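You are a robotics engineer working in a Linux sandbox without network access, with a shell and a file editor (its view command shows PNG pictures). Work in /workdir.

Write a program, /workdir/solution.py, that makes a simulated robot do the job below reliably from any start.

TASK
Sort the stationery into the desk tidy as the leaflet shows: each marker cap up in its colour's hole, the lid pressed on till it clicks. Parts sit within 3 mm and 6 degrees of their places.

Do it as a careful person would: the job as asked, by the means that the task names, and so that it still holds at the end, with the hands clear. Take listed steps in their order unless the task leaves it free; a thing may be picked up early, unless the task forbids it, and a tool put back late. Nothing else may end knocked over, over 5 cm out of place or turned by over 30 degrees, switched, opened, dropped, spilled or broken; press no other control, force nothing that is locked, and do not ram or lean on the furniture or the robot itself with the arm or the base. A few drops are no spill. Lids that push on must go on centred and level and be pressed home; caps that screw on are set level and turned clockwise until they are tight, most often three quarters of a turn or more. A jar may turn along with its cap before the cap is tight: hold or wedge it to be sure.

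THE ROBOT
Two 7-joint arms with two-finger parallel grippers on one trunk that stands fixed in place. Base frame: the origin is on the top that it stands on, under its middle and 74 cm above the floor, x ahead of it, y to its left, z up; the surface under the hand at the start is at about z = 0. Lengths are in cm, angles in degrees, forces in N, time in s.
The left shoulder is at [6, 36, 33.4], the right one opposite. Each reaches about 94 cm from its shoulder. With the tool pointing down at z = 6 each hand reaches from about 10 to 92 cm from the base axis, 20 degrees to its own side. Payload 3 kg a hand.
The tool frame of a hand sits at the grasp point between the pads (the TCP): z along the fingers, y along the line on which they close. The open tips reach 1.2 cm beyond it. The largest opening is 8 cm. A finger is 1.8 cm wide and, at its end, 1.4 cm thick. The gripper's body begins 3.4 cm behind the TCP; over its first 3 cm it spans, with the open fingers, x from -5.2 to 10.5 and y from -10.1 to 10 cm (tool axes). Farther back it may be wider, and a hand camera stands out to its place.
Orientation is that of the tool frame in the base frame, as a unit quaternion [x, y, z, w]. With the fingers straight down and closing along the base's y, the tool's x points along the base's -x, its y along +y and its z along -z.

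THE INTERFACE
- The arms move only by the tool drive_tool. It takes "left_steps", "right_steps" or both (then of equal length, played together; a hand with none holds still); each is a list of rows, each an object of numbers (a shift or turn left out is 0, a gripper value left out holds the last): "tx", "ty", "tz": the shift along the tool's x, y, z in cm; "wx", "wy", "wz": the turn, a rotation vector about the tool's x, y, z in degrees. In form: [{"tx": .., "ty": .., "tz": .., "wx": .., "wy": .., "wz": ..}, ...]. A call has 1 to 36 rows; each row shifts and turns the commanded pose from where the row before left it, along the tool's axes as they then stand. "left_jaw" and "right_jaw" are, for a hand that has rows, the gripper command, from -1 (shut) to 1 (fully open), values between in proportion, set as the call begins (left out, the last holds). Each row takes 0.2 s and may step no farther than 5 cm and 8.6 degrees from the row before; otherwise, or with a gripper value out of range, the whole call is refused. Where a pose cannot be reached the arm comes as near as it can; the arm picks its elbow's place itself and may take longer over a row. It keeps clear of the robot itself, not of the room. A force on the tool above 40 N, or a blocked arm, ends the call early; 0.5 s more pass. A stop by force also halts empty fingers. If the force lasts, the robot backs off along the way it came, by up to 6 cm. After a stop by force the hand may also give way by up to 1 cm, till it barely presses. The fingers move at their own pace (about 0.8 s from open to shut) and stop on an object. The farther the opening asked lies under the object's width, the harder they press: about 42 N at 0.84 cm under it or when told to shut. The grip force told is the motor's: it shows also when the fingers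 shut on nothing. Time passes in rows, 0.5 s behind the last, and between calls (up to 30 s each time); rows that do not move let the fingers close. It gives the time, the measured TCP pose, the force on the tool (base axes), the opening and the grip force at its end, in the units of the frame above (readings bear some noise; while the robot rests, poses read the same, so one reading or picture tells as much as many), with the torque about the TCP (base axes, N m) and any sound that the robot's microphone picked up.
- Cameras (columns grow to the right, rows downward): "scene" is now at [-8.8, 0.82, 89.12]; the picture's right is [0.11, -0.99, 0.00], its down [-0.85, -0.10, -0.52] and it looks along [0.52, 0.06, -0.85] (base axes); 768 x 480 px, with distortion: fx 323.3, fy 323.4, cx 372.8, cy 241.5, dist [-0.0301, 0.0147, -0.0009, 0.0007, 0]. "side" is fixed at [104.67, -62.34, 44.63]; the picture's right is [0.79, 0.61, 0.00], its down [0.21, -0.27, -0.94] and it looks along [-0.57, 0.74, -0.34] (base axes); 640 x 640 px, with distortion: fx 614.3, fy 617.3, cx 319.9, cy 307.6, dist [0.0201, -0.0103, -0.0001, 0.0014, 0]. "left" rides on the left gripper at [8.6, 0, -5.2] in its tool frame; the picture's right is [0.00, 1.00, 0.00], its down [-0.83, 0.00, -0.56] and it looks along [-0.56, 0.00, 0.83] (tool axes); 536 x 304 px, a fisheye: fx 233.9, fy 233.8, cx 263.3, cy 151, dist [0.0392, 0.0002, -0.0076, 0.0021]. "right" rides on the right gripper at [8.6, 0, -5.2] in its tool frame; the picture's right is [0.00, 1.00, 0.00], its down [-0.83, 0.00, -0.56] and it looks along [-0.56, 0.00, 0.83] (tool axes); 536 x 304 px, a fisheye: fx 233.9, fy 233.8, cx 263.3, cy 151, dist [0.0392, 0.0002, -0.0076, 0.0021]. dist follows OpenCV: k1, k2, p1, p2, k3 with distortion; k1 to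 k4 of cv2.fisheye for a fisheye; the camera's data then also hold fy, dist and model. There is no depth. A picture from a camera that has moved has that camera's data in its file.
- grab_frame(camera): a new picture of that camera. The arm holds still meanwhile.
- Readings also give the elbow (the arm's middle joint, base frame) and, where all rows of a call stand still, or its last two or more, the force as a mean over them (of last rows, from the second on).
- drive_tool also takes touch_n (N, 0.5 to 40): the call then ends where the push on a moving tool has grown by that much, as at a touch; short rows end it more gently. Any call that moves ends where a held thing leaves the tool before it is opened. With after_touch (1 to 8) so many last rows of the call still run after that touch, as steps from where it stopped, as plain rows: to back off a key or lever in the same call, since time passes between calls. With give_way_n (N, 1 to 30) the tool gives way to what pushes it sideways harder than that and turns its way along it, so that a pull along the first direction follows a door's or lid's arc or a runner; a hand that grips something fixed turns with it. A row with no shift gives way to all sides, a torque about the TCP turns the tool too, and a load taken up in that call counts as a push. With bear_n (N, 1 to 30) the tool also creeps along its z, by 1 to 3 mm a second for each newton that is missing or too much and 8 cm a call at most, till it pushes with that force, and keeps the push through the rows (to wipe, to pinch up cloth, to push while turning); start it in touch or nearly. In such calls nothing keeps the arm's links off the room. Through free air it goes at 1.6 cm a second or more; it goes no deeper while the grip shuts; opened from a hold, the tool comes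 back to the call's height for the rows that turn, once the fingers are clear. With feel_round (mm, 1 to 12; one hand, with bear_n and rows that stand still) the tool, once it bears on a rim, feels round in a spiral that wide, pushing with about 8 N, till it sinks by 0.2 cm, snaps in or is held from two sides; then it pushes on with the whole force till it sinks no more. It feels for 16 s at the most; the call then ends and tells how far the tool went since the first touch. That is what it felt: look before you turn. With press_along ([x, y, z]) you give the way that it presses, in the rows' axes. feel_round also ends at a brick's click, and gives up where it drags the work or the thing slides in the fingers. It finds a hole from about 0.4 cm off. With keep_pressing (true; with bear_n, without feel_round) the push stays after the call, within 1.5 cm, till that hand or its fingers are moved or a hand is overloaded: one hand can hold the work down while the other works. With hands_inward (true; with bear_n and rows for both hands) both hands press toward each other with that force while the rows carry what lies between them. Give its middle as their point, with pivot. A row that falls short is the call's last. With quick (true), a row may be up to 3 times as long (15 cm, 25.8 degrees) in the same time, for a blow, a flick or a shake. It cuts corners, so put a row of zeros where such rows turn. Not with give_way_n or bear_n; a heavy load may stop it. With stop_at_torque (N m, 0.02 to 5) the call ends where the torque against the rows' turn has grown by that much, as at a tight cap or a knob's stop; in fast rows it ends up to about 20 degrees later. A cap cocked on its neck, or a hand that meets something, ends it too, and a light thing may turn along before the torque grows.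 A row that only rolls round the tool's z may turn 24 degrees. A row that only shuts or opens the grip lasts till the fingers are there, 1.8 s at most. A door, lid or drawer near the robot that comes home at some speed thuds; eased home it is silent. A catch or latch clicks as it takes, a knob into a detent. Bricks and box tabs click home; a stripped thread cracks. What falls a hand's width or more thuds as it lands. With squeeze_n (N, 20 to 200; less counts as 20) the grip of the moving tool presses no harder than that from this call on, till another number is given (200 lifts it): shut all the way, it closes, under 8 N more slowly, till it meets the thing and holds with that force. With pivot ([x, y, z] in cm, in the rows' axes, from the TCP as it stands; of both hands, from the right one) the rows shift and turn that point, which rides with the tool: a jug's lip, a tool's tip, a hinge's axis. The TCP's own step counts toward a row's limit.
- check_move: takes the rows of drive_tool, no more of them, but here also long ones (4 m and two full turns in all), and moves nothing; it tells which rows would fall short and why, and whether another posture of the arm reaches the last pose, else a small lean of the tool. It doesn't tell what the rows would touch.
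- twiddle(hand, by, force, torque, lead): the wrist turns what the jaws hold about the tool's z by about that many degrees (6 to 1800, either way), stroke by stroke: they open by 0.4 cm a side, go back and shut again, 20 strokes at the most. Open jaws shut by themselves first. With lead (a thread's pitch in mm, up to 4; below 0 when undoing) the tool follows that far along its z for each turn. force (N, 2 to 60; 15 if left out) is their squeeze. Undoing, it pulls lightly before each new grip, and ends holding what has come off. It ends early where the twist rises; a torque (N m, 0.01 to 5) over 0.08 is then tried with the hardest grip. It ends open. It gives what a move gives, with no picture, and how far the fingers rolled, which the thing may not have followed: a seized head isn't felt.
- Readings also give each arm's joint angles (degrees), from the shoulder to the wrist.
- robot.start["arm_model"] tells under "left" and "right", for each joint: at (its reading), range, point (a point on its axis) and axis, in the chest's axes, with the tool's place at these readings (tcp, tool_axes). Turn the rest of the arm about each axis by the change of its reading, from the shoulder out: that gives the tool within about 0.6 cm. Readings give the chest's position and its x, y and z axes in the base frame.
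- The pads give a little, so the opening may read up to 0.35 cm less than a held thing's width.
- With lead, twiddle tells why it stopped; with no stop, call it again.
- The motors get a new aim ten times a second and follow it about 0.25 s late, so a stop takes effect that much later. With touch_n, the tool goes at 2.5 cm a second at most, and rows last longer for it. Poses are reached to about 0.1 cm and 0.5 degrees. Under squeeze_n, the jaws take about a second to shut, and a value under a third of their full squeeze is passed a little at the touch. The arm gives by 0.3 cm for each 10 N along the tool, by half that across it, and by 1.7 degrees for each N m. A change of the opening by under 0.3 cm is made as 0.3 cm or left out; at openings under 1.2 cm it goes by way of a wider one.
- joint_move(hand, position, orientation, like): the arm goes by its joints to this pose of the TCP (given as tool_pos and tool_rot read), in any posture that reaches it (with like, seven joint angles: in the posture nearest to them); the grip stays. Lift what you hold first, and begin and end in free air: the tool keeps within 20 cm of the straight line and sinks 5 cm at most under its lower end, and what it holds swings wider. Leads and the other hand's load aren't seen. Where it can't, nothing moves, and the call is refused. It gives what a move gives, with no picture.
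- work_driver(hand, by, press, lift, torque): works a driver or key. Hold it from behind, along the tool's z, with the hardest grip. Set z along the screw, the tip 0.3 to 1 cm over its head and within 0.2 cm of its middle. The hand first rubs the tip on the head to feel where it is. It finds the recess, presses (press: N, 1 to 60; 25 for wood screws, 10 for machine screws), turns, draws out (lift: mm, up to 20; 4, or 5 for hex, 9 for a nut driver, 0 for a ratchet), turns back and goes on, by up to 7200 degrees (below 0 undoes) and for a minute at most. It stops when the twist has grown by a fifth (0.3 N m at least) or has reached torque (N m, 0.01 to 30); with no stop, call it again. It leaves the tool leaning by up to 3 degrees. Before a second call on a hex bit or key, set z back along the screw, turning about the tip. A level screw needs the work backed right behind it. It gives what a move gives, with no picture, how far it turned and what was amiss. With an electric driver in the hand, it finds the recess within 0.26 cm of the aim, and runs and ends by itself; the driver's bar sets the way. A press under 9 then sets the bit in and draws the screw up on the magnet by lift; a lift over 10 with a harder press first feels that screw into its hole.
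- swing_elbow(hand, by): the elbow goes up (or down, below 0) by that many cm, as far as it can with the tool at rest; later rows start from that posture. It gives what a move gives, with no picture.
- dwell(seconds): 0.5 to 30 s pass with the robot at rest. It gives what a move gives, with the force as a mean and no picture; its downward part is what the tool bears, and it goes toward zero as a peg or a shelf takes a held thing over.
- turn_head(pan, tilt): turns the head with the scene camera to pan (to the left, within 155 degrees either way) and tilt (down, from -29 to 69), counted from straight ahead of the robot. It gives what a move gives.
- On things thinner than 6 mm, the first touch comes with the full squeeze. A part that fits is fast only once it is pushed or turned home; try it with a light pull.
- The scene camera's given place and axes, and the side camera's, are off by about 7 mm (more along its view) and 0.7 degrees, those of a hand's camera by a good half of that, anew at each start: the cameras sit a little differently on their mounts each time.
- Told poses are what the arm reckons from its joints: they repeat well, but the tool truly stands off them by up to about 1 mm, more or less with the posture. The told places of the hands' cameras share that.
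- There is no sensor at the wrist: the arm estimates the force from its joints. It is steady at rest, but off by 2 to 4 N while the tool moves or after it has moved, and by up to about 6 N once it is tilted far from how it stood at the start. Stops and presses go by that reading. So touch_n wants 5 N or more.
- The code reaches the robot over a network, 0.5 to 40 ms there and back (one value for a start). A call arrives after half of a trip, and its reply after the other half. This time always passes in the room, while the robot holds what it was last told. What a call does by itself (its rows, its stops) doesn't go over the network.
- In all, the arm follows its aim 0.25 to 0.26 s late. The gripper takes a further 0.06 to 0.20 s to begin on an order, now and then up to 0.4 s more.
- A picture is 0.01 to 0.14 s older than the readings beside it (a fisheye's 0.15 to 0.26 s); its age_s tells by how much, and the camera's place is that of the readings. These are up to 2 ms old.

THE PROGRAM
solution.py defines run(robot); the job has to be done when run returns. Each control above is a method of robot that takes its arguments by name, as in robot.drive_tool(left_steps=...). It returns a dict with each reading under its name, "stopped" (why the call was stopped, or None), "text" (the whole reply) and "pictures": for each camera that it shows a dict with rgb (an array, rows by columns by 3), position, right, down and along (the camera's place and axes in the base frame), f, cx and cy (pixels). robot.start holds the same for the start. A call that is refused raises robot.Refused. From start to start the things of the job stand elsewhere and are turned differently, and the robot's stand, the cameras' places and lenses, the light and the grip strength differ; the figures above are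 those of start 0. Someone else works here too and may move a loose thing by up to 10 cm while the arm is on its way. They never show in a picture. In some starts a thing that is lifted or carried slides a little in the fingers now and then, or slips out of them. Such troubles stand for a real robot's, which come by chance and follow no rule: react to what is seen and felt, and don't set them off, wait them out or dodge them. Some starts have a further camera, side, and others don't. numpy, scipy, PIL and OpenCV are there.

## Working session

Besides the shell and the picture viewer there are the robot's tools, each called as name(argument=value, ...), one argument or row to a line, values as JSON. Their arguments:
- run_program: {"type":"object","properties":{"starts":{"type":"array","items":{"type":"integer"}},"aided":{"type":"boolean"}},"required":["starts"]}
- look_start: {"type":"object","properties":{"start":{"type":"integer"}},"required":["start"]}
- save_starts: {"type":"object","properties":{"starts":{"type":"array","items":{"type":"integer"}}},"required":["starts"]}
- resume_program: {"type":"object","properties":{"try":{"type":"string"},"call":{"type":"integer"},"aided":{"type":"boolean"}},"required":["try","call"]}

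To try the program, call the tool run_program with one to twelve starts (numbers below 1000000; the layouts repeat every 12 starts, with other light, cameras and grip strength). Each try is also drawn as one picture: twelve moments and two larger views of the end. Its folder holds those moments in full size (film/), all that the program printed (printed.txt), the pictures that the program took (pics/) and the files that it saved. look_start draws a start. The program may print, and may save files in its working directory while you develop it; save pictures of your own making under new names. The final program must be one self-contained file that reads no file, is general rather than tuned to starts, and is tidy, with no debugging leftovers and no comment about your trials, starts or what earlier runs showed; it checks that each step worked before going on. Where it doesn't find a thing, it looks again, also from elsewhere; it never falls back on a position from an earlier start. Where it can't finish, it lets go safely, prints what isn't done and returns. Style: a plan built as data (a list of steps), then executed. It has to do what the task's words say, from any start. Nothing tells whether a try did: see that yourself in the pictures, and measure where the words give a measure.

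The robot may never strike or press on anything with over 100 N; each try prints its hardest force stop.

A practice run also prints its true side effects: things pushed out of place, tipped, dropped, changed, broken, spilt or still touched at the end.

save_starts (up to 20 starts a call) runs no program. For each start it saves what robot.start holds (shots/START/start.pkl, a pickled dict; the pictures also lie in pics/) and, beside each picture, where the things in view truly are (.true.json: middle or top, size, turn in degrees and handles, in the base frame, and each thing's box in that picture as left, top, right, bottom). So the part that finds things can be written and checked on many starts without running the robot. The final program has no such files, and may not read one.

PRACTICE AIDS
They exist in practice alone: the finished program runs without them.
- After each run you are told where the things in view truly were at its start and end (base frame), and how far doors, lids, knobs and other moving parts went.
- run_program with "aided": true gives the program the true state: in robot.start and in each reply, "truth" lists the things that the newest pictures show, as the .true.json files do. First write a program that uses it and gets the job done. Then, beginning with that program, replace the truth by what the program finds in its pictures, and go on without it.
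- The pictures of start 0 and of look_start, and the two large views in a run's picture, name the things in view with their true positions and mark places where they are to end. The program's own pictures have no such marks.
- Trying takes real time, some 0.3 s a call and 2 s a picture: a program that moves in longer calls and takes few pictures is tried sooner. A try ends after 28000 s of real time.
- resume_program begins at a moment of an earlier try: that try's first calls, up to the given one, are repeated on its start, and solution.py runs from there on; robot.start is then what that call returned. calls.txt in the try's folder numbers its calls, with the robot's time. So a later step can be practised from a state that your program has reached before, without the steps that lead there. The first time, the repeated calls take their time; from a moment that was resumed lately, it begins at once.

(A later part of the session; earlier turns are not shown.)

View /tmp/a.png

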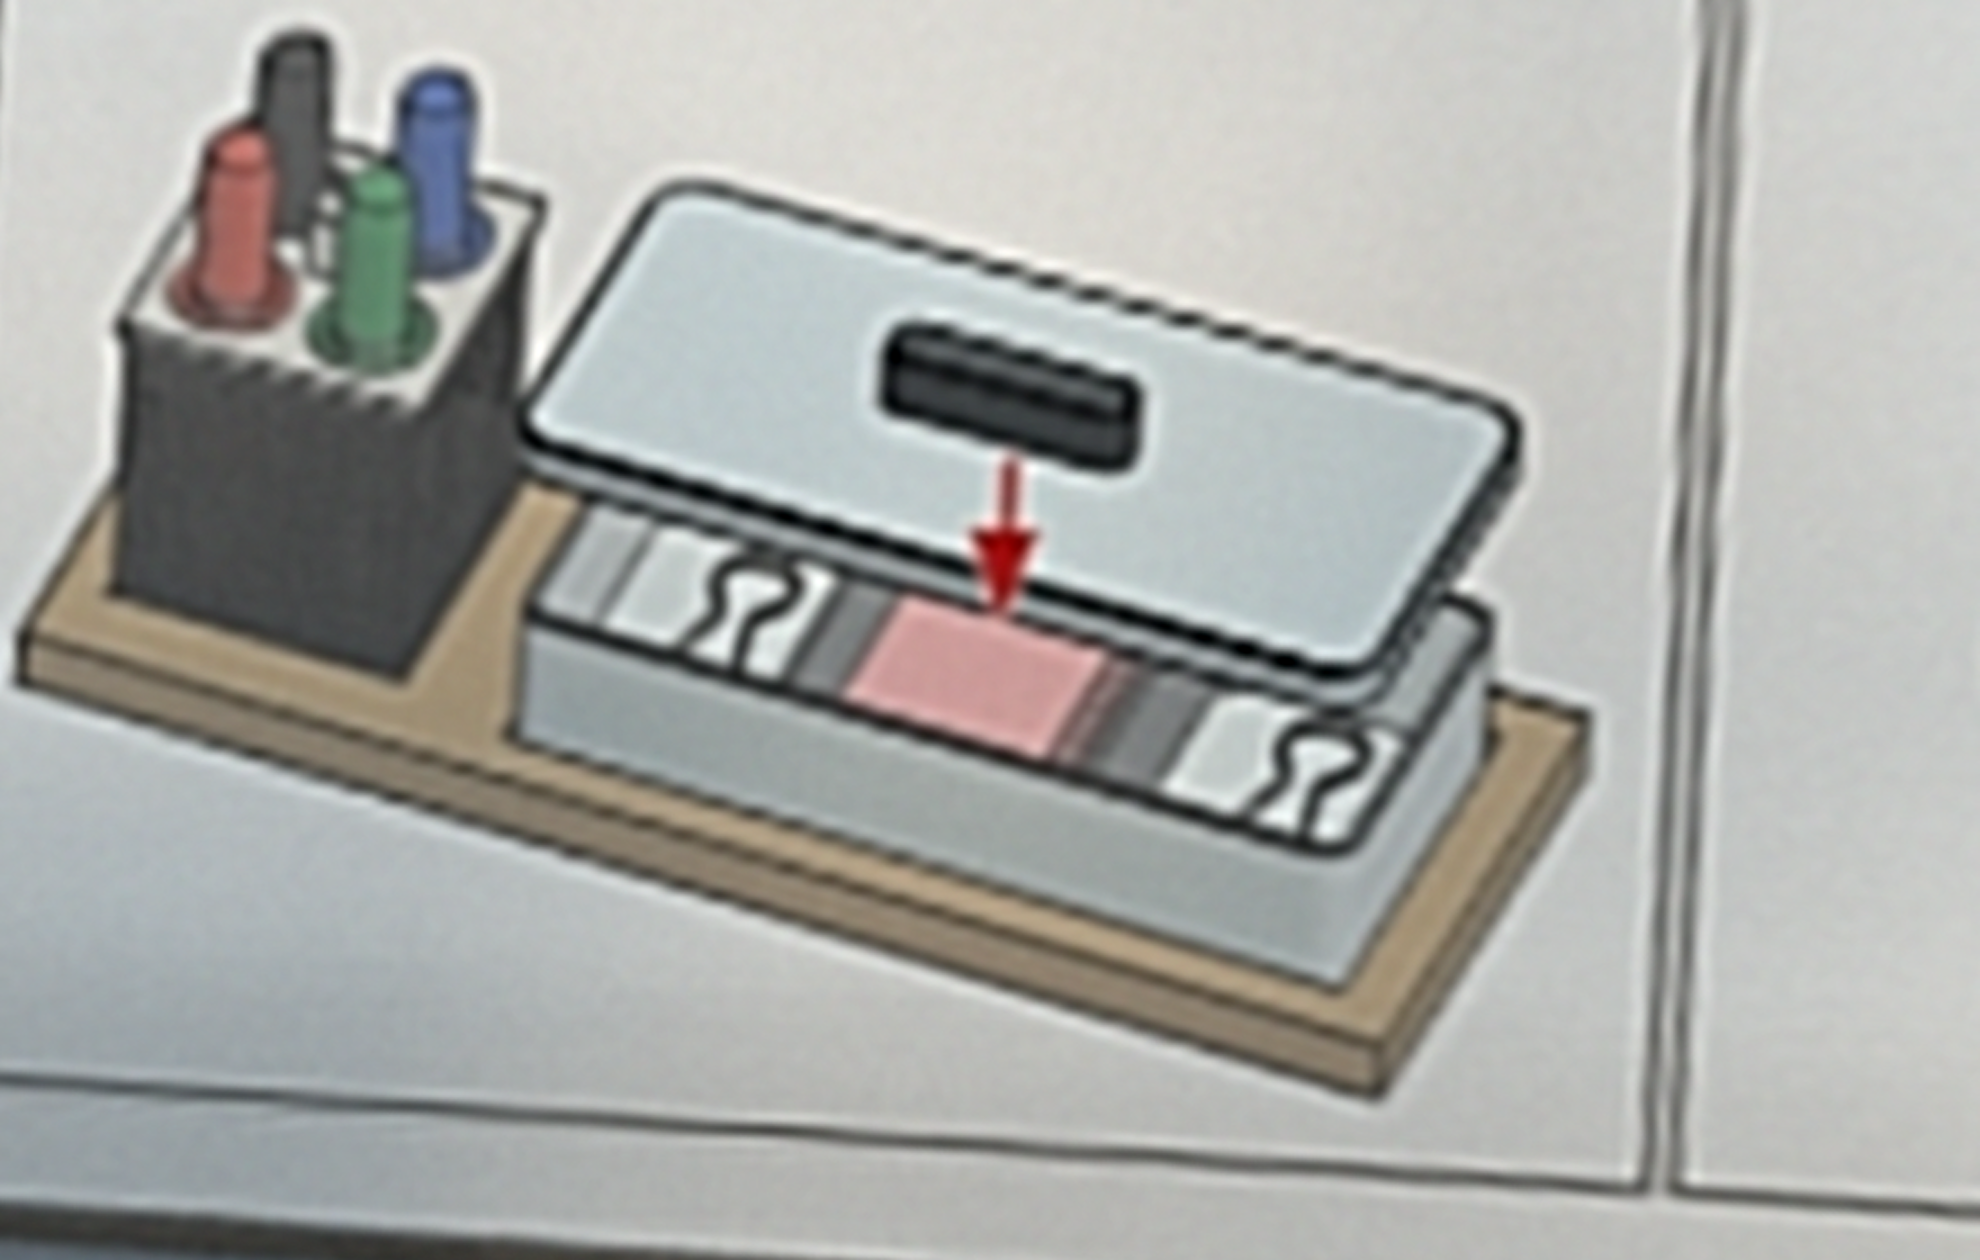

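View /tmp/b.png

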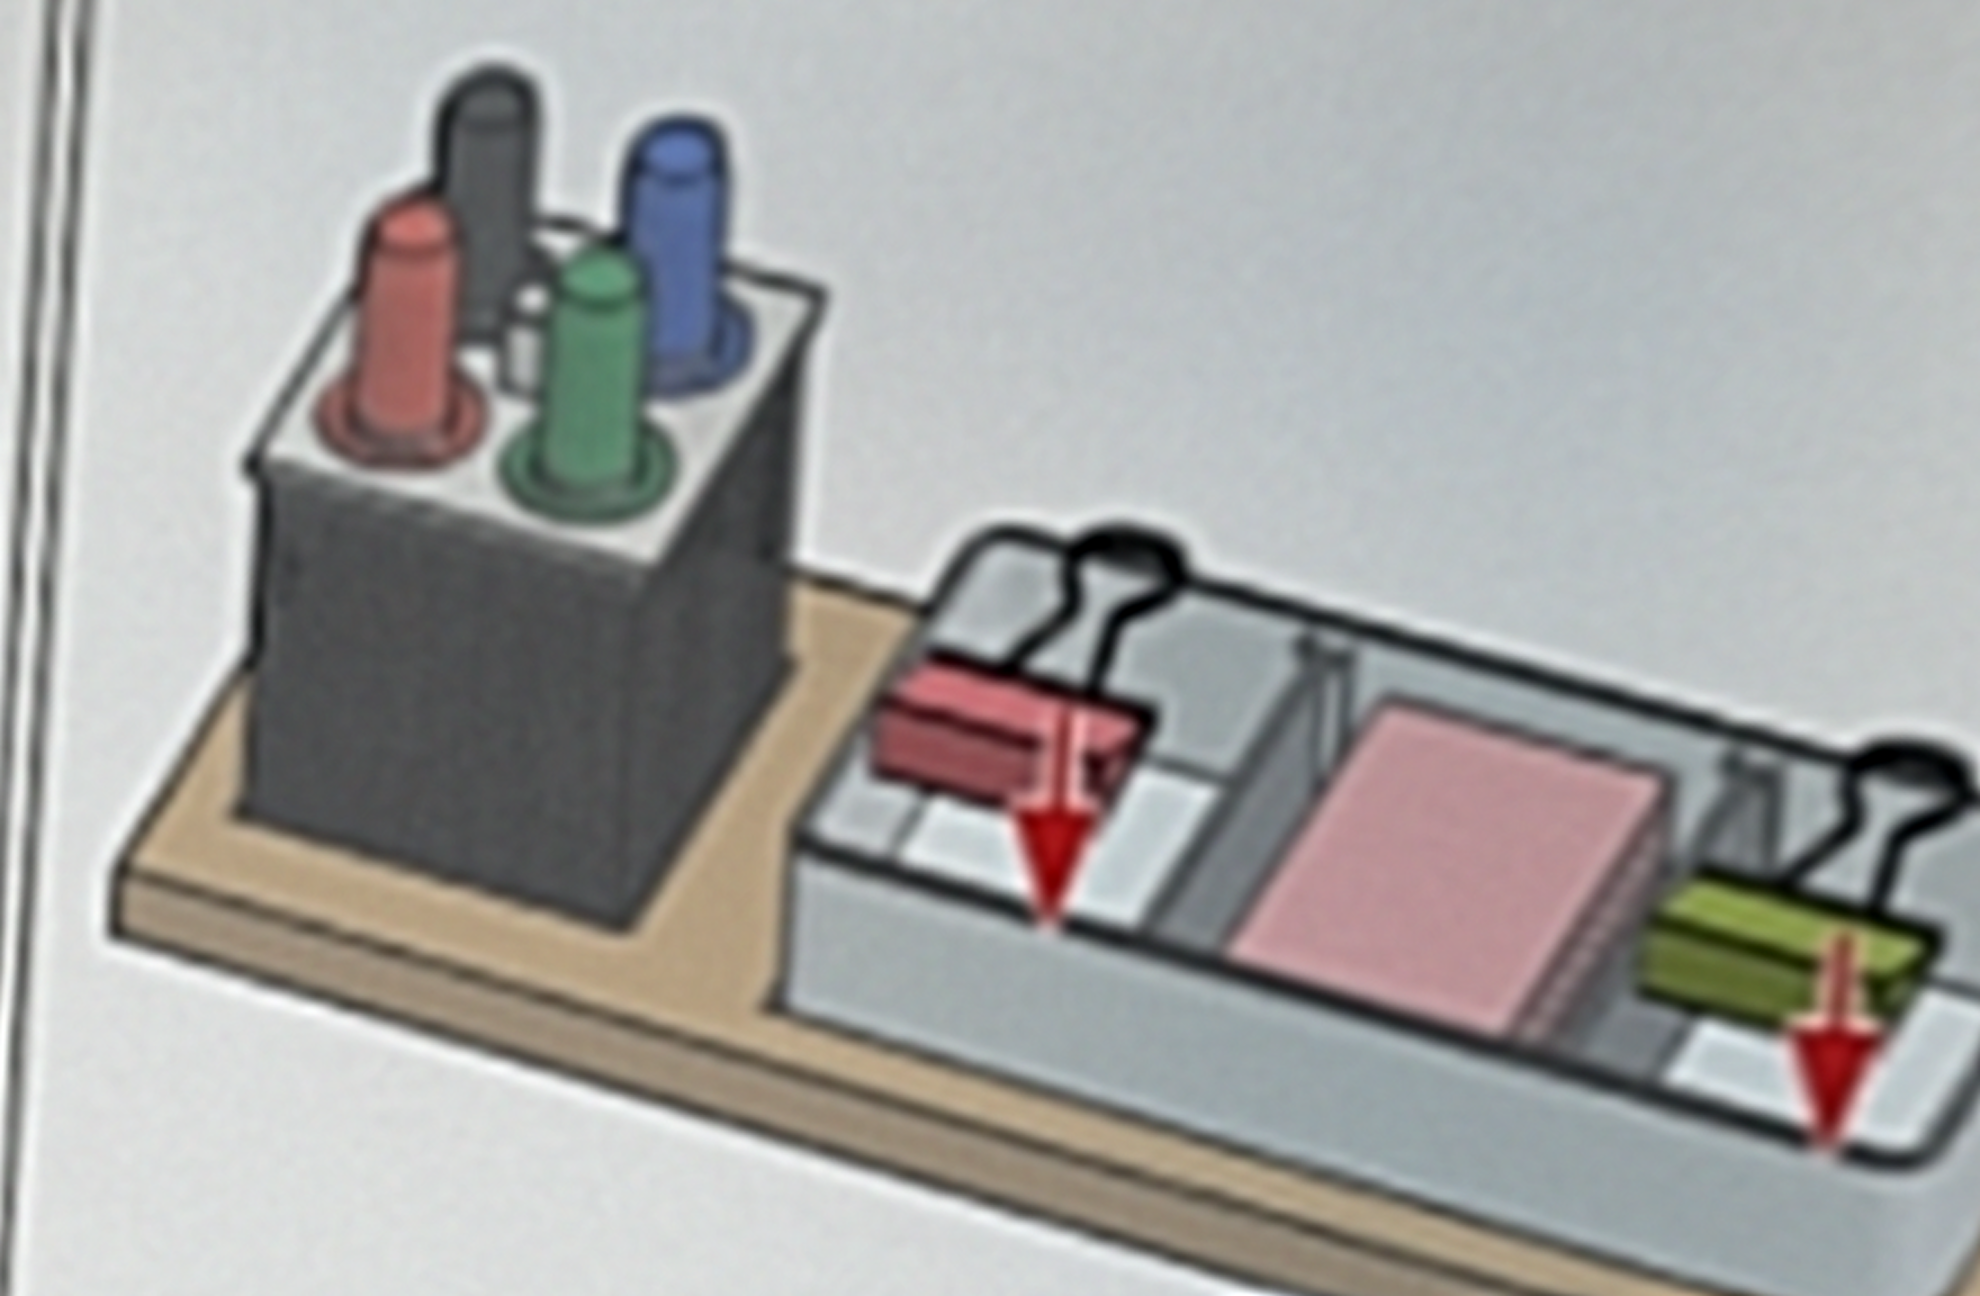

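```bash
cd /workdir; ls; ls src dev runs shots; cat src/00_head.py; cat src/10_geometry.py
```

```text
dev
pics
runs
shots
solution.py
src
start0
dev:
cam.py
crops.py
e1.py
e2.py
e3.py
explib.py
leaf.py
leaf2.py
mont.py
panel7.png
panel8.png
panel9.png
rectv.py
survey.pkl
survey.py

runs:
002_start5
003_start5
005_start3

shots:
0
1
10
100005
11
12
13
17
19
2
22
29
3
4
5
500007
6
7
8
9

src:
00_head.py
10_geometry.py
import itertools

import cv2
import numpy as np
from scipy.spatial.transform import Rotation

# ---------------------------------------------------------------- geometry (cm, degrees)

X, Y, Z = np.eye(3)


def unit(v):
    v = np.asarray(v, float)
    return v / (np.linalg.norm(v, axis=-1, keepdims=True) + 1e-12)


def shift(x=0.0, y=0.0, z=0.0):
    T = np.eye(4)
    T[:3, 3] = x, y, z
    return T


def turn(axis, degrees):
    T = np.eye(4)
    T[:3, :3] = cv2.Rodrigues(np.radians(degrees) * np.asarray(axis, float))[0]
    return T


def frame(rotation, position):
    T = np.eye(4)
    T[:3, :3], T[:3, 3] = rotation, position
    return T


def inverse(T):
    return frame(T[:3, :3].T, -T[:3, :3].T @ T[:3, 3])


def apply(T, points):
    return np.asarray(points, float) @ T[:3, :3].T + T[:3, 3]


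def rotation_vector(R):
    return Rotation.from_matrix(R[:3, :3]).as_rotvec()


def from_twist(twist):
    return frame(cv2.Rodrigues(np.array(twist[3:], float))[0], twist[:3])


def to_twist(T):
    return np.r_[T[:3, 3], rotation_vector(T)]


def gap(A, B):
    """Distance and angle between two poses."""
    twist = to_twist(inverse(A) @ B)
    return np.linalg.norm(twist[:3]), np.degrees(np.linalg.norm(twist[3:]))


def blend(A, B, share):
    twist = to_twist(inverse(A) @ B)
    return A @ from_twist(twist * share)


def heading(T):
    return np.degrees(np.arctan2(T[1, 0], T[0, 0]))


def lean(T):
    return np.degrees(np.arccos(np.clip(T[2, 2], -1, 1)))


def box(x, y, z):
    """A box as (middle, half size); each extent is a pair, or a half size about zero."""
    span = np.array([(-e, e) if np.isscalar(e) else sorted(e) for e in (x, y, z)], float)
    return np.array([span.mean(1), (span[:, 1] - span[:, 0]) / 2])


def hidden(eye, points, boxes):
    """Which points lie behind one of the boxes, seen from the eye (all in the boxes' frame)."""
    way = points - eye
    way = np.where(np.abs(way) < 1e-9, 1e-9, way)[:, None]
    a = (boxes[:, 0] - boxes[:, 1] - eye) / way
    b = (boxes[:, 0] + boxes[:, 1] - eye) / way
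    enter, leave = np.minimum(a, b).max(2), np.maximum(a, b).min(2)
    return ((enter < leave) & (leave > 0) & (enter < 1)).any(1)


def box_distance(points, boxes):
    """Signed distance of each point from the nearest box."""
    q = np.abs(points[:, None] - boxes[:, 0]) - boxes[:, 1]
    return (np.linalg.norm(np.maximum(q, 0), axis=2) + np.minimum(q.max(2), 0)).min(1)
```

```bash
cd /workdir; cat dev/cam.py; cat dev/explib.py; cat dev/survey.py
```

```text
import numpy as np, cv2, json
class Cam:
    def __init__(s,d):
        s.p=np.array(d['position'],float)
        R=np.array([d['right'],d['down'],d['along']],float).T
        u,_,vt=np.linalg.svd(R); s.R=u@vt
        s.fx=d['f']; s.fy=d.get('fy',d['f']); s.cx=d['cx']; s.cy=d['cy']; s.k=np.array(d['dist'],float); s.fish=d['model']=='fisheye'
    def proj(s,P):
        q=(np.asarray(P,float)-s.p)@s.R
        x,y,z=q[...,0],q[...,1],q[...,2]; k=s.k
        if s.fish:
            r=np.hypot(x,y)+1e-12; t=np.arctan2(r,z); t2=t*t
            d=t*(1+t2*(k[0]+t2*(k[1]+t2*(k[2]+t2*k[3]))))/r
            a,b=x*d,y*d
        else:
            x=x/z;y=y/z;r2=x*x+y*y;d=1+r2*(k[0]+r2*(k[1]+r2*k[4]))
            a=x*d+2*k[2]*x*y+k[3]*(r2+2*x*x); b=y*d+k[2]*(r2+2*y*y)+2*k[3]*x*y
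        return np.stack([a*s.fx+s.cx,b*s.fy+s.cy],-1)
    def ray(s,uv):
        uv=np.asarray(uv,float); K=np.array([[s.fx,0,s.cx],[0,s.fy,s.cy],[0,0,1]])
        f=cv2.fisheye.undistortPoints if s.fish else cv2.undistortPoints
        n=f(uv.reshape(-1,1,2),K,s.k).reshape(-1,2)
        d=np.c_[n,np.ones(len(n))]@s.R.T
        d/=np.linalg.norm(d,axis=1,keepdims=True)
        return d.reshape(uv.shape[:-1]+(3,))
    def onz(s,uv,z):
        d=s.ray(uv); return s.p+d*((z-s.p[2])/d[...,2])[...,None]
def load(path):
    return Cam(json.load(open(path[:-4]+'.json'))), cv2.imread(path)
def tri(obs):
    A=np.zeros((3,3));b=np.zeros(3)
    for c,uv in obs:
        d=c.ray(uv);M=np.eye(3)-np.outer(d,d);A+=M;b+=M@c.p
    return np.linalg.solve(A,b)
def rect(cam,img,o,ex,ey,w,h,res,interp=cv2.INTER_CUBIC):
    u,v=np.meshgrid((np.arange(int(w*res))+.5)/res,(np.arange(int(h*res))+.5)/res)
    P=np.array(o)+u[...,None]*np.array(ex)+v[...,None]*np.array(ey)
    m=cam.proj(P).astype(np.float32)
    return cv2.remap(img,m[...,0],m[...,1],interp)
import numpy as np, cv2, pickle, time
from scipy.spatial.transform import Rotation as Rot
CAMP=np.array([8.6,0,-5.2])
def down(yaw=0,pitch=0,roll=0):
    # yaw about base z; pitch>0 swings the fingers toward tool -x (away from the camera)
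    return Rot.from_euler('z',yaw,degrees=True).as_matrix()@np.diag([-1.,1,-1])@Rot.from_euler('y',-pitch,degrees=True).as_matrix()@Rot.from_euler('x',roll,degrees=True).as_matrix()
class Bot:
    def __init__(s,robot):
        s.r=robot; s.last=robot.start
    def pose(s,h):
        return np.array(s.last[h+'_tool_pos'],float),Rot.from_quat(s.last[h+'_tool_rot']).as_matrix()
    def rows(s,h,way,step=3.0,turn=7.0):
        p,R=s.pose(h); rows=[]
        for q,Q in way:
            q=np.array(q,float); w=Rot.from_matrix(R.T@Q).as_rotvec()
            n=int(max(1,np.ceil(np.linalg.norm(q-p)/step),np.ceil(np.degrees(np.linalg.norm(w))/turn)))
            d=(q-p)/n; dR=Rot.from_rotvec(w/n).as_matrix(); wd=np.degrees(w/n)
            for i in range(n):
                t=R.T@d; rows.append(dict(tx=t[0],ty=t[1],tz=t[2],wx=wd[0],wy=wd[1],wz=wd[2])); R=R@dR
            p=q
        return [{k:float(v) for k,v in r.items()} for r in rows]
    def go(s,h,*way,step=3.0,turn=7.0,jaw=None,**kw):
        rows=s.rows(h,way,step,turn)+[dict(tx=0)]*kw.pop('rest',2)
        for i in range(0,len(rows),36):
            a={h+'_steps':rows[i:i+36]}
            if jaw is not None: a[h+'_jaw']=jaw
            s.last=s.r.drive_tool(**a,**kw)
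            if s.last['stopped']: print('STOP',s.last['stopped']); break
        p,R=s.pose(h)
        print('go',h,np.round(way[-1][0],2),'err',np.round(p-way[-1][0],2),round(np.degrees(Rot.from_matrix(R.T@way[-1][1]).magnitude()),2),s.last[h+'_joint angles'],s.last[h+'_wrist_force'],'t',s.last['time'])
        return s.last
    def snap(s,c):
        r=s.r.grab_frame(camera=c); return r
def campose(target,R,dist):
    al=R@np.array([-0.5634,0,0.8262])
    return np.array(target)-dist*al-R@CAMP,R
import sys,glob,json,pickle
exec(open('/workdir/src/00_head.py').read()); exec(open('/workdir/src/10_geometry.py').read())
from cam import Cam
MOUNT=frame(np.array([[0,1,0],[-.8262,0,-.5634],[-.5634,0,.8262]]).T,[8.62,0,-5.22])
class V:
    def __init__(s,f):
        s.f=f; s.name=f.split('_')[-1][:-4]; d=json.load(open(f[:-4]+'.json')); s.c=Cam(d); s.told=frame(s.c.R,s.c.p); s.c.R=np.eye(3); s.c.p=np.zeros(3)
        s.rgb=cv2.imread(f)[...,::-1].copy(); s.im=cv2.GaussianBlur(s.rgb.astype(np.float32),(0,0),0.6); s.tool=s.told@inverse(MOUNT); s.jit=np.eye(4)
CONVEX,CONCAVE,FLAT,RIDGE=0,1,2,3
class M:
    def __init__(s,counts): s.rows=[]; s.boxes=[]; s.counts=counts; s.i=0; s.tags=[]
    def line(s,a,b,na,da,nb,db,kind=CONVEX,tag='',trim=0.3,step=0.4):
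        a=np.array(a,float);b=np.array(b,float);L=np.linalg.norm(b-a);t=(b-a)/L
        if s.i>=len(s.counts): s.counts.append(max(1,int((L-2*trim)/step)+1))
        n=s.counts[s.i]; s.i+=1
        for u in (np.linspace(trim,L-trim,n) if n>1 else [L/2]):
            s.rows.append(np.r_[a+t*u,t,na,da,nb,db,kind]); s.tags.append(tag)
    def rect(s,cx,hx,hy,z,top,side,out=1,up=1,kind=CONVEX,tag='',trim=.3):
        for d,h,k in ((X,hx,hy),(-X,hx,hy),(Y,hy,hx),(-Y,hy,hx)):
            t=np.cross(Z,d); c=np.array([cx,0,z])+d*h
            sg=-1 if kind==CONVEX else 1
            s.line(c-t*k,c+t*k,Z*up,sg*out*d*top,out*d,sg*up*Z*side,kind,tag,trim)
    def block(s,hx,hy,z0,z1,tag,cx=0,bottom=True,r=0,top=9):
        s.rect(cx,hx,hy,z1,min(top,2*min(hx,hy)),z1-z0,tag=tag+'top',trim=min(.3+r,min(hx,hy)*.8))
        if bottom: s.rect(cx,hx,hy,z0,2*min(hx,hy),z1-z0,up=-1,tag=tag+'bot',trim=min(.3+r,min(hx,hy)*.8))
        if z1-z0>1 and r==0:
            for a in (1,-1):
                for b in (1,-1): s.line([cx+a*hx,b*hy,z0],[cx+a*hx,b*hy,z1],a*X,-b*Y*2*hy,b*Y,-a*X*2*hx,tag=tag+'vert')
    def circle(s,c,r,wi,wo,tag,n=20):
        for a in np.arange(n)*2*np.pi/n:
            d=np.array([np.cos(a),np.sin(a),0]); s.rows.append(np.r_[np.array(c)+r*d,np.cross(Z,d),Z,-d*wi,Z,d*wo,FLAT]); s.tags.append(tag)
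def base(m,d,eye):
    m.block(17,6,0,1.8,'',top=1.2)
    for c,hx,hy,t in ((d['px'],d['pa'],d['pb'],'p'),(d['cx'],d['ca'],d['cb'],'c')):
        m.rect(c,hx,hy,1.8,1.2,1.8-d[t+'z'],out=-1,tag=t+'top'); m.rect(c,hx,hy,d[t+'z'],5,1.8-d[t+'z'],out=-1,kind=CONCAVE,tag=t+'floor')
    m.boxes=[box(17,(d['cb'],6),(0,1.8)),box(17,(-6,-d['cb']),(0,1.8)),box((-17,d['px']-d['pa']),6,(0,1.8)),box((d['px']+d['pa'],d['cx']-d['ca']),6,(0,1.8)),box((d['cx']+d['ca'],17),6,(0,1.8)),box(17,6,(0,.7)),box((-17,-7),(d['pb'],6),(0,1.8)),box((-17,-7),(-6,-d['pb']),(0,1.8))]
def memo(m,d,eye):
    m.block(d['a'],d['b'],0,d['h'],''); m.boxes=[box(d['a'],d['b'],(0,d['h']))]
def pot(m,d,eye):
    m.rect(0,d['a'],d['a'],d['h'],7,9,tag='top',trim=.7); m.rect(0,d['b'],d['b'],0,7,9,up=-1,tag='bot',trim=.7); m.rect(0,d['i'],d['i'],d['h'],.3,9,out=-1,tag='in',trim=.7)
    for a in (1,-1):
        for b in (1,-1): m.line([a*d['v'],b*d['v'],.6],[a*d['v'],b*d['v'],8.2],a*X,-b*Y*7,b*Y,-a*X*7,tag='vert')
    m.boxes=[box((3.55,3.65),3.65,(0,9)),box((-3.55,-3.65),3.65,(0,9)),box(3.65,(3.55,3.65),(0,9)),box(3.65,(-3.55,-3.65),(0,9))]
def grid(m,d,eye):
    m.block(d['a'],d['a'],d['u'],d['t'],'pl'); m.rect(0,d['b'],d['b'],0,6,2,up=-1,tag='plug',trim=.8); m.block(d['p'],d['p'],d['t'],d['h'],'post',bottom=False)
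    for a in (1,-1):
        for b in (1,-1):
            m.circle([a*d['c'],b*d['c'],d['t']],d['ro'],.45,.5,'ro'); m.circle([a*d['c'],b*d['c'],d['t']],d['ri'],1,.45,'ri')
    m.boxes=[box(d['a'],d['a'],(d['u'],d['t'])),box(d['b'],d['b'],(0,d['u'])),box(d['p'],d['p'],(0,d['h']))]
def holder(m,d,eye):
    m.block(3.4,5,0,1.6,'',top=1.2); m.boxes=[box(3.4,5,(0,1.6))]
def divider(m,d,eye):
    m.block(d['t'],d['l'],1.1,d['h'],'',bottom=False); m.boxes=[box(d['t'],d['l'],(0,d['h']))]
def lid(m,d,eye):
    m.rect(0,d['a'],d['b'],d['h'],.3,d['h'],tag='top',trim=1.3); m.rect(0,d['a'],d['b'],0,.3,d['h'],up=-1,tag='bot',trim=1.3); m.block(d['ha'],d['hb'],d['h0'],d['h1'],'h',r=.3)
    m.boxes=[box(d['ha'],d['hb'],(d['h0'],d['h1'])),box(d['a'],d['b'],(0,d['h']))]
def case(m,d,eye):
    m.rect(0,d['a'],d['b'],d['h'],9,4,tag='top',trim=1.2); m.rect(0,d['a0'],d['b0'],0,9,4,up=-1,tag='bot',trim=1.2)
    m.boxes=[box(.1,.1,.1)]
def marker(m,d,eye):
    e=unit([eye[0],eye[1],0]); sd=np.cross(Z,e); D=np.hypot(eye[0],eye[1])
    for z0,z1,r,t in ((-6.,d['z3'],d['rb'],'body'),(d['z4']+.2,6.2,d['rc'],'cap')):
        for sg in (1,-1):
            n=e*r/D+sg*sd*np.sqrt(1-(r/D)**2); m.line(n*r+Z*z0,n*r+Z*z1,e,-n*1.6,-e,-n*1.6,tag=t)
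    for k in ('z1','z2','z3','z4'):
        for a in np.radians([-40,-20,0,20,40]):
            n=e*np.cos(a)+sd*np.sin(a); m.rows.append(np.r_[n*.8+Z*d[k],np.cross(Z,n),n,Z*1.,n,-Z*1.,FLAT]); m.tags.append(k)
    m.boxes=[box(.55,.55,6.7)]
def clip(m,d,eye):
    w=d['w']; A=np.array([0,0,d['h']]); B=np.array([0,d['l'],d['k']]); C=np.zeros(3); nt=unit(np.cross(X,B-A)); 
    m.line(A-X*w,A+X*w,nt,B-A,-Y,C-A,tag='ridge'); m.line(C-X*w,C+X*w,-Z,Y*2,-Y,A-C,tag='foot'); m.line(B-X*w,B+X*w,nt,A-B,-Z,-Y*2,tag='lip')
    for sg in (1,-1):
        m.line(A+sg*X*w,B+sg*X*w,nt,-sg*X*4,sg*X,-Z*.7,tag='side'); m.line(A+sg*X*w,C+sg*X*w,-Y,-sg*X*4,sg*X,Y*1.5,tag='back')
    m.boxes=[box(w,(0,1),(0,.9))]
def P(x,y,z,yaw): return shift(x,y,z)@turn(Z,yaw)
def MK(x,y,yaw): return shift(x,y,1.73)@turn(Z,yaw)@turn(X,-90)
D=dict(base=dict(px=-11.3,pa=3.95,pb=3.95,pz=.8,cx=5.2,ca=10.4,cb=4.8,cz=.8),memo=dict(a=2.55,b=3.8,h=1.7),pot=dict(a=3.8,b=3.75,i=3.5,h=9,v=3.65),
  grid=dict(a=3.9,b=3.4,u=2.2,t=2.5,p=.45,h=4.4,c=1.85,ro=1.55,ri=1.05),holder={},divider=dict(t=.1,l=4.25,h=3.9),lid=dict(a=10.55,b=4.95,h=.9,ha=3,hb=.7,h0=.9,h1=2.8),case=dict(a=10.2,b=4.6,h=4.6,a0=10.2,b0=4.6),
  marker=dict(rb=.8,rc=.85,z1=-5.6,z2=-2.8,z3=-.3,z4=2.3),clip=dict(w=2.05,h=1.6,l=2.6,k=.3))
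TH=[['base',P(46.5,11.8,.9,90)],['pot',P(42.5,-13.2,.9,98)],['grid',P(54.5,-13.7,.9,170)],['memo',P(64.5,24.1,.9,-74)],['memo',P(65.2,32.1,.9,101)],['holder',P(48,-24.7,.9,90)],
    ['divider',P(48,-26.7,1.4,90)],['divider',P(48,-22.7,1.4,90)],['lid',P(46,50,.9,180)],['case',P(46,36.8,.9,-178)],
    ['marker',MK(62.8,-6.9,96)],['marker',MK(62.7,-.6,-94)],['marker',MK(62.6,5.1,83)],['marker',MK(62.6,10.9,94)],['clip',P(65,-16.2,.9,160)@shift(0,-3.5,0)]]
CN={k:[] for k in D}
def build(k,d,eye):
    m=M(CN[k]); globals()[k](m,d,eye); return np.array(m.rows),np.array(m.boxes),m.tags
FING=np.array([box(1.2,(3.7,5.6),(-1.4,1.4)),box(1.2,(-3.7,-5.6),(-1.4,1.4)),box(1.5,(3.7,7),(-4,-.7)),box(1.5,(-3.7,-7),(-4,-.7)),box(3.4,10.6,(-10,-3.4))])
def measure(v,ti,reach,mounts,BX):
    k,T=TH[ti]; C=v.told@mounts[v.name]@v.jit; eye=apply(inverse(T),C[:3,3]); R,bx,tags=build(k,D[k],eye)
    Pm,Tn,A,Da,B,Db=[R[:,3*i:3*i+3] for i in range(6)]; kind=R[:,18]; w=unit(eye-Pm); fa=(w*A).sum(1)>0; fb=(w*B).sum(1)>0
    ok=np.where(kind==CONVEX,fa|fb,fa&fb)
    if k in('case','lid','pot'): ok&=(fa!=fb)|np.array([t[0] in 'hi' for t in tags])
    Pw=apply(T,Pm+w*.35)
    for j,(k2,T2) in enumerate(TH):
        I=inverse(T2); ok&=~hidden(apply(I,C[:3,3]),apply(I,Pw),BX[j])
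    I=inverse(v.tool); ok&=~hidden(apply(I,C[:3,3]),apply(I,Pw),FING)
    G=inverse(C)@T; pr=lambda q:v.c.proj(apply(G,q)); uv=pr(Pm); t=unit(pr(Pm+.05*Tn)-uv); n=np.c_[-t[:,1],t[:,0]]
    ok&=(uv[:,0]>6)&(uv[:,0]<530)&(uv[:,1]>6)&(uv[:,1]<298)&(np.hypot(uv[:,0]-267,uv[:,1]-152)<250)&(np.linalg.norm(eye-Pm,axis=1)<30)&(np.abs((w*Tn).sum(1))<.93)
    wa=np.where(fa,((pr(Pm+Da)-uv)*n).sum(1),99); wb=np.where(fb,((pr(Pm+Db)-uv)*n).sum(1),99)
    if k!='divider': ok&=(np.abs(wa)>2.5)&(np.abs(wb)>2.5)
    else: ok&=(fa!=fb)
    i=np.flatnonzero(ok)
    if len(i)<4: return
    s=np.arange(-reach-1,reach+1.01,.5); g=uv[i,None,None]+s[None,:,None,None]*n[i,None,None]+np.array([-2,-1,0,1,2])[None,None,:,None]*t[i,None,None]
    g=g.reshape(len(i),-1,2).astype(np.float32); pf=cv2.remap(v.im,g[...,0],g[...,1],cv2.INTER_CUBIC).reshape(len(i),len(s),5,3).mean(2)
    r=np.linalg.norm(pf[:,2:]-pf[:,:-2],axis=2); s=s[1:-1]
    pk=(r[:,1:-1]>=r[:,:-2])&(r[:,1:-1]>r[:,2:]); sc=np.where(pk,np.minimum(r[:,1:-1],25)*np.exp(-.5*(s[1:-1]/(reach*.6))**2),0); j=sc.argmax(1)+1; a=np.arange(len(i))
    off=s[j]+.25*(r[a,j-1]-r[a,j+1])/(r[a,j-1]-2*r[a,j]+r[a,j+1]-1e-9); good=(sc.max(1)>0)&(r[a,j]>4); i=i[good]; off=off[good]; wt=np.minimum(r[a,j][good]/12,1)
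    q=apply(G,Pm[i]); J=np.stack([((v.c.proj(q+1e-3*e)-uv[i])*n[i]).sum(1)/1e-3 for e in np.eye(3)],1); Jo=J@G[:3,:3]
    Jd=np.array([((build(k,{**D[k],nm:D[k][nm]+1e-3},eye)[0][i,:3]-Pm[i])*Jo).sum(1)/1e-3 for nm in D[k]]).T.reshape(len(i),len(D[k]))
    return dict(off=off,wt=wt,Jt=np.c_[Jo,np.cross(Pm[i],Jo)],Jc=np.c_[-J,-np.cross(q,J)],Jd=Jd,uv=uv[i],n=n[i],tags=[tags[x] for x in i])
def solve(views,mounts,reach,dims,jit,use=None):
    ix={};N=0;pri=[];cur=[]
    def add(key,sig,c):
        nonlocal N; ix[key]=np.arange(N,N+len(sig)); N+=len(sig); pri.extend(sig); cur.extend(c)
    for h in mounts: add(h,[1]*3+[.02]*3,to_twist(mounts[h]))
    for j,(k,T) in enumerate(TH): add(j,[1,1,.01,.001,.001,.1] if k not in('marker','clip','divider') else [1,1,.1,.05,.05,.1] if k!='marker' else [1,1,1,.05,.05,.001],list(np.r_[0,0,T[2,3]-ZB if k not in('marker','clip','divider') else 0,0,0,0]))
    for k in D: add(k,[.2 if dims else 1e-5]*len(D[k]),[0]*len(D[k]))
    for v in views: add(v.f,[jit+1e-6]*3+[jit/40+1e-7]*3,to_twist(v.jit))
    H=np.diag(1/np.array(pri)**2); g=-np.array(cur)/np.array(pri)**2; BX=[build(k,D[k],np.ones(3)*9)[1] for k,T in TH]; out={}
    for v in views:
        for j,(k,T) in enumerate(TH):
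            if use and k not in use: continue
            m=measure(v,j,reach,mounts,BX)
            if not m: continue
            out[v.f,j]=m; w=m['wt']/(1+(m['off']/(reach*.25))**2)/.6**2; J=np.c_[m['Jc'],m['Jc'],m['Jt'],m['Jd']]; c=np.r_[ix[v.name],ix[v.f],ix[j],ix[k]].astype(int)
            H[np.ix_(c,c)]+=J.T@(J*w[:,None]); g[c]+=J.T@(w*m['off'])
    x=np.linalg.solve(H,g)
    for h in mounts: mounts[h]=mounts[h]@from_twist(x[ix[h]])
    for j in range(len(TH)): TH[j][1]=TH[j][1]@from_twist(x[ix[j]])
    for k in D:
        for nm,dx in zip(D[k],x[ix[k]]): D[k][nm]+=dx
    for v in views: v.jit=v.jit@from_twist(x[ix[v.f]])
    o=np.concatenate([m['off'] for m in out.values()]); print(reach,len(o),'med',np.median(np.abs(o)).round(3),{h:np.r_[to_twist(mounts[h])[:3],np.degrees(to_twist(mounts[h])[3:])].round(2).tolist() for h in mounts},flush=True)
    return out
ZB=.9
if __name__=='__main__':
    fs=[f for f in sorted(glob.glob('/workdir/runs/003_start5/pics/*.png')) if 0<int(f.split('/')[-1][:3])<140]
    views=[V(f) for f in fs]; mounts=dict(left=np.eye(4),right=np.eye(4))
    for r in (10,10,8,6,5,4): solve(views,mounts,r,False,0,('memo','holder','base','lid','grid','pot'))
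    for r in (5,4,4,3,3): out=solve(views,mounts,r,True,0)
    for r in (3,3,2,2): out=solve(views,mounts,r,True,.04)
    for k in D: print(k,{a:round(float(b),3) for a,b in D[k].items()})
    for k,T in TH: print(k,T[:3,3].round(2),round(heading(T),2),round(lean(T),2))
    print('jit',np.array([to_twist(v.jit) for v in views]).std(0)*[1,1,1,57,57,57])
    pickle.dump((D,TH,mounts,{v.f:v.jit for v in views},out),open('survey.pkl','wb'))
```

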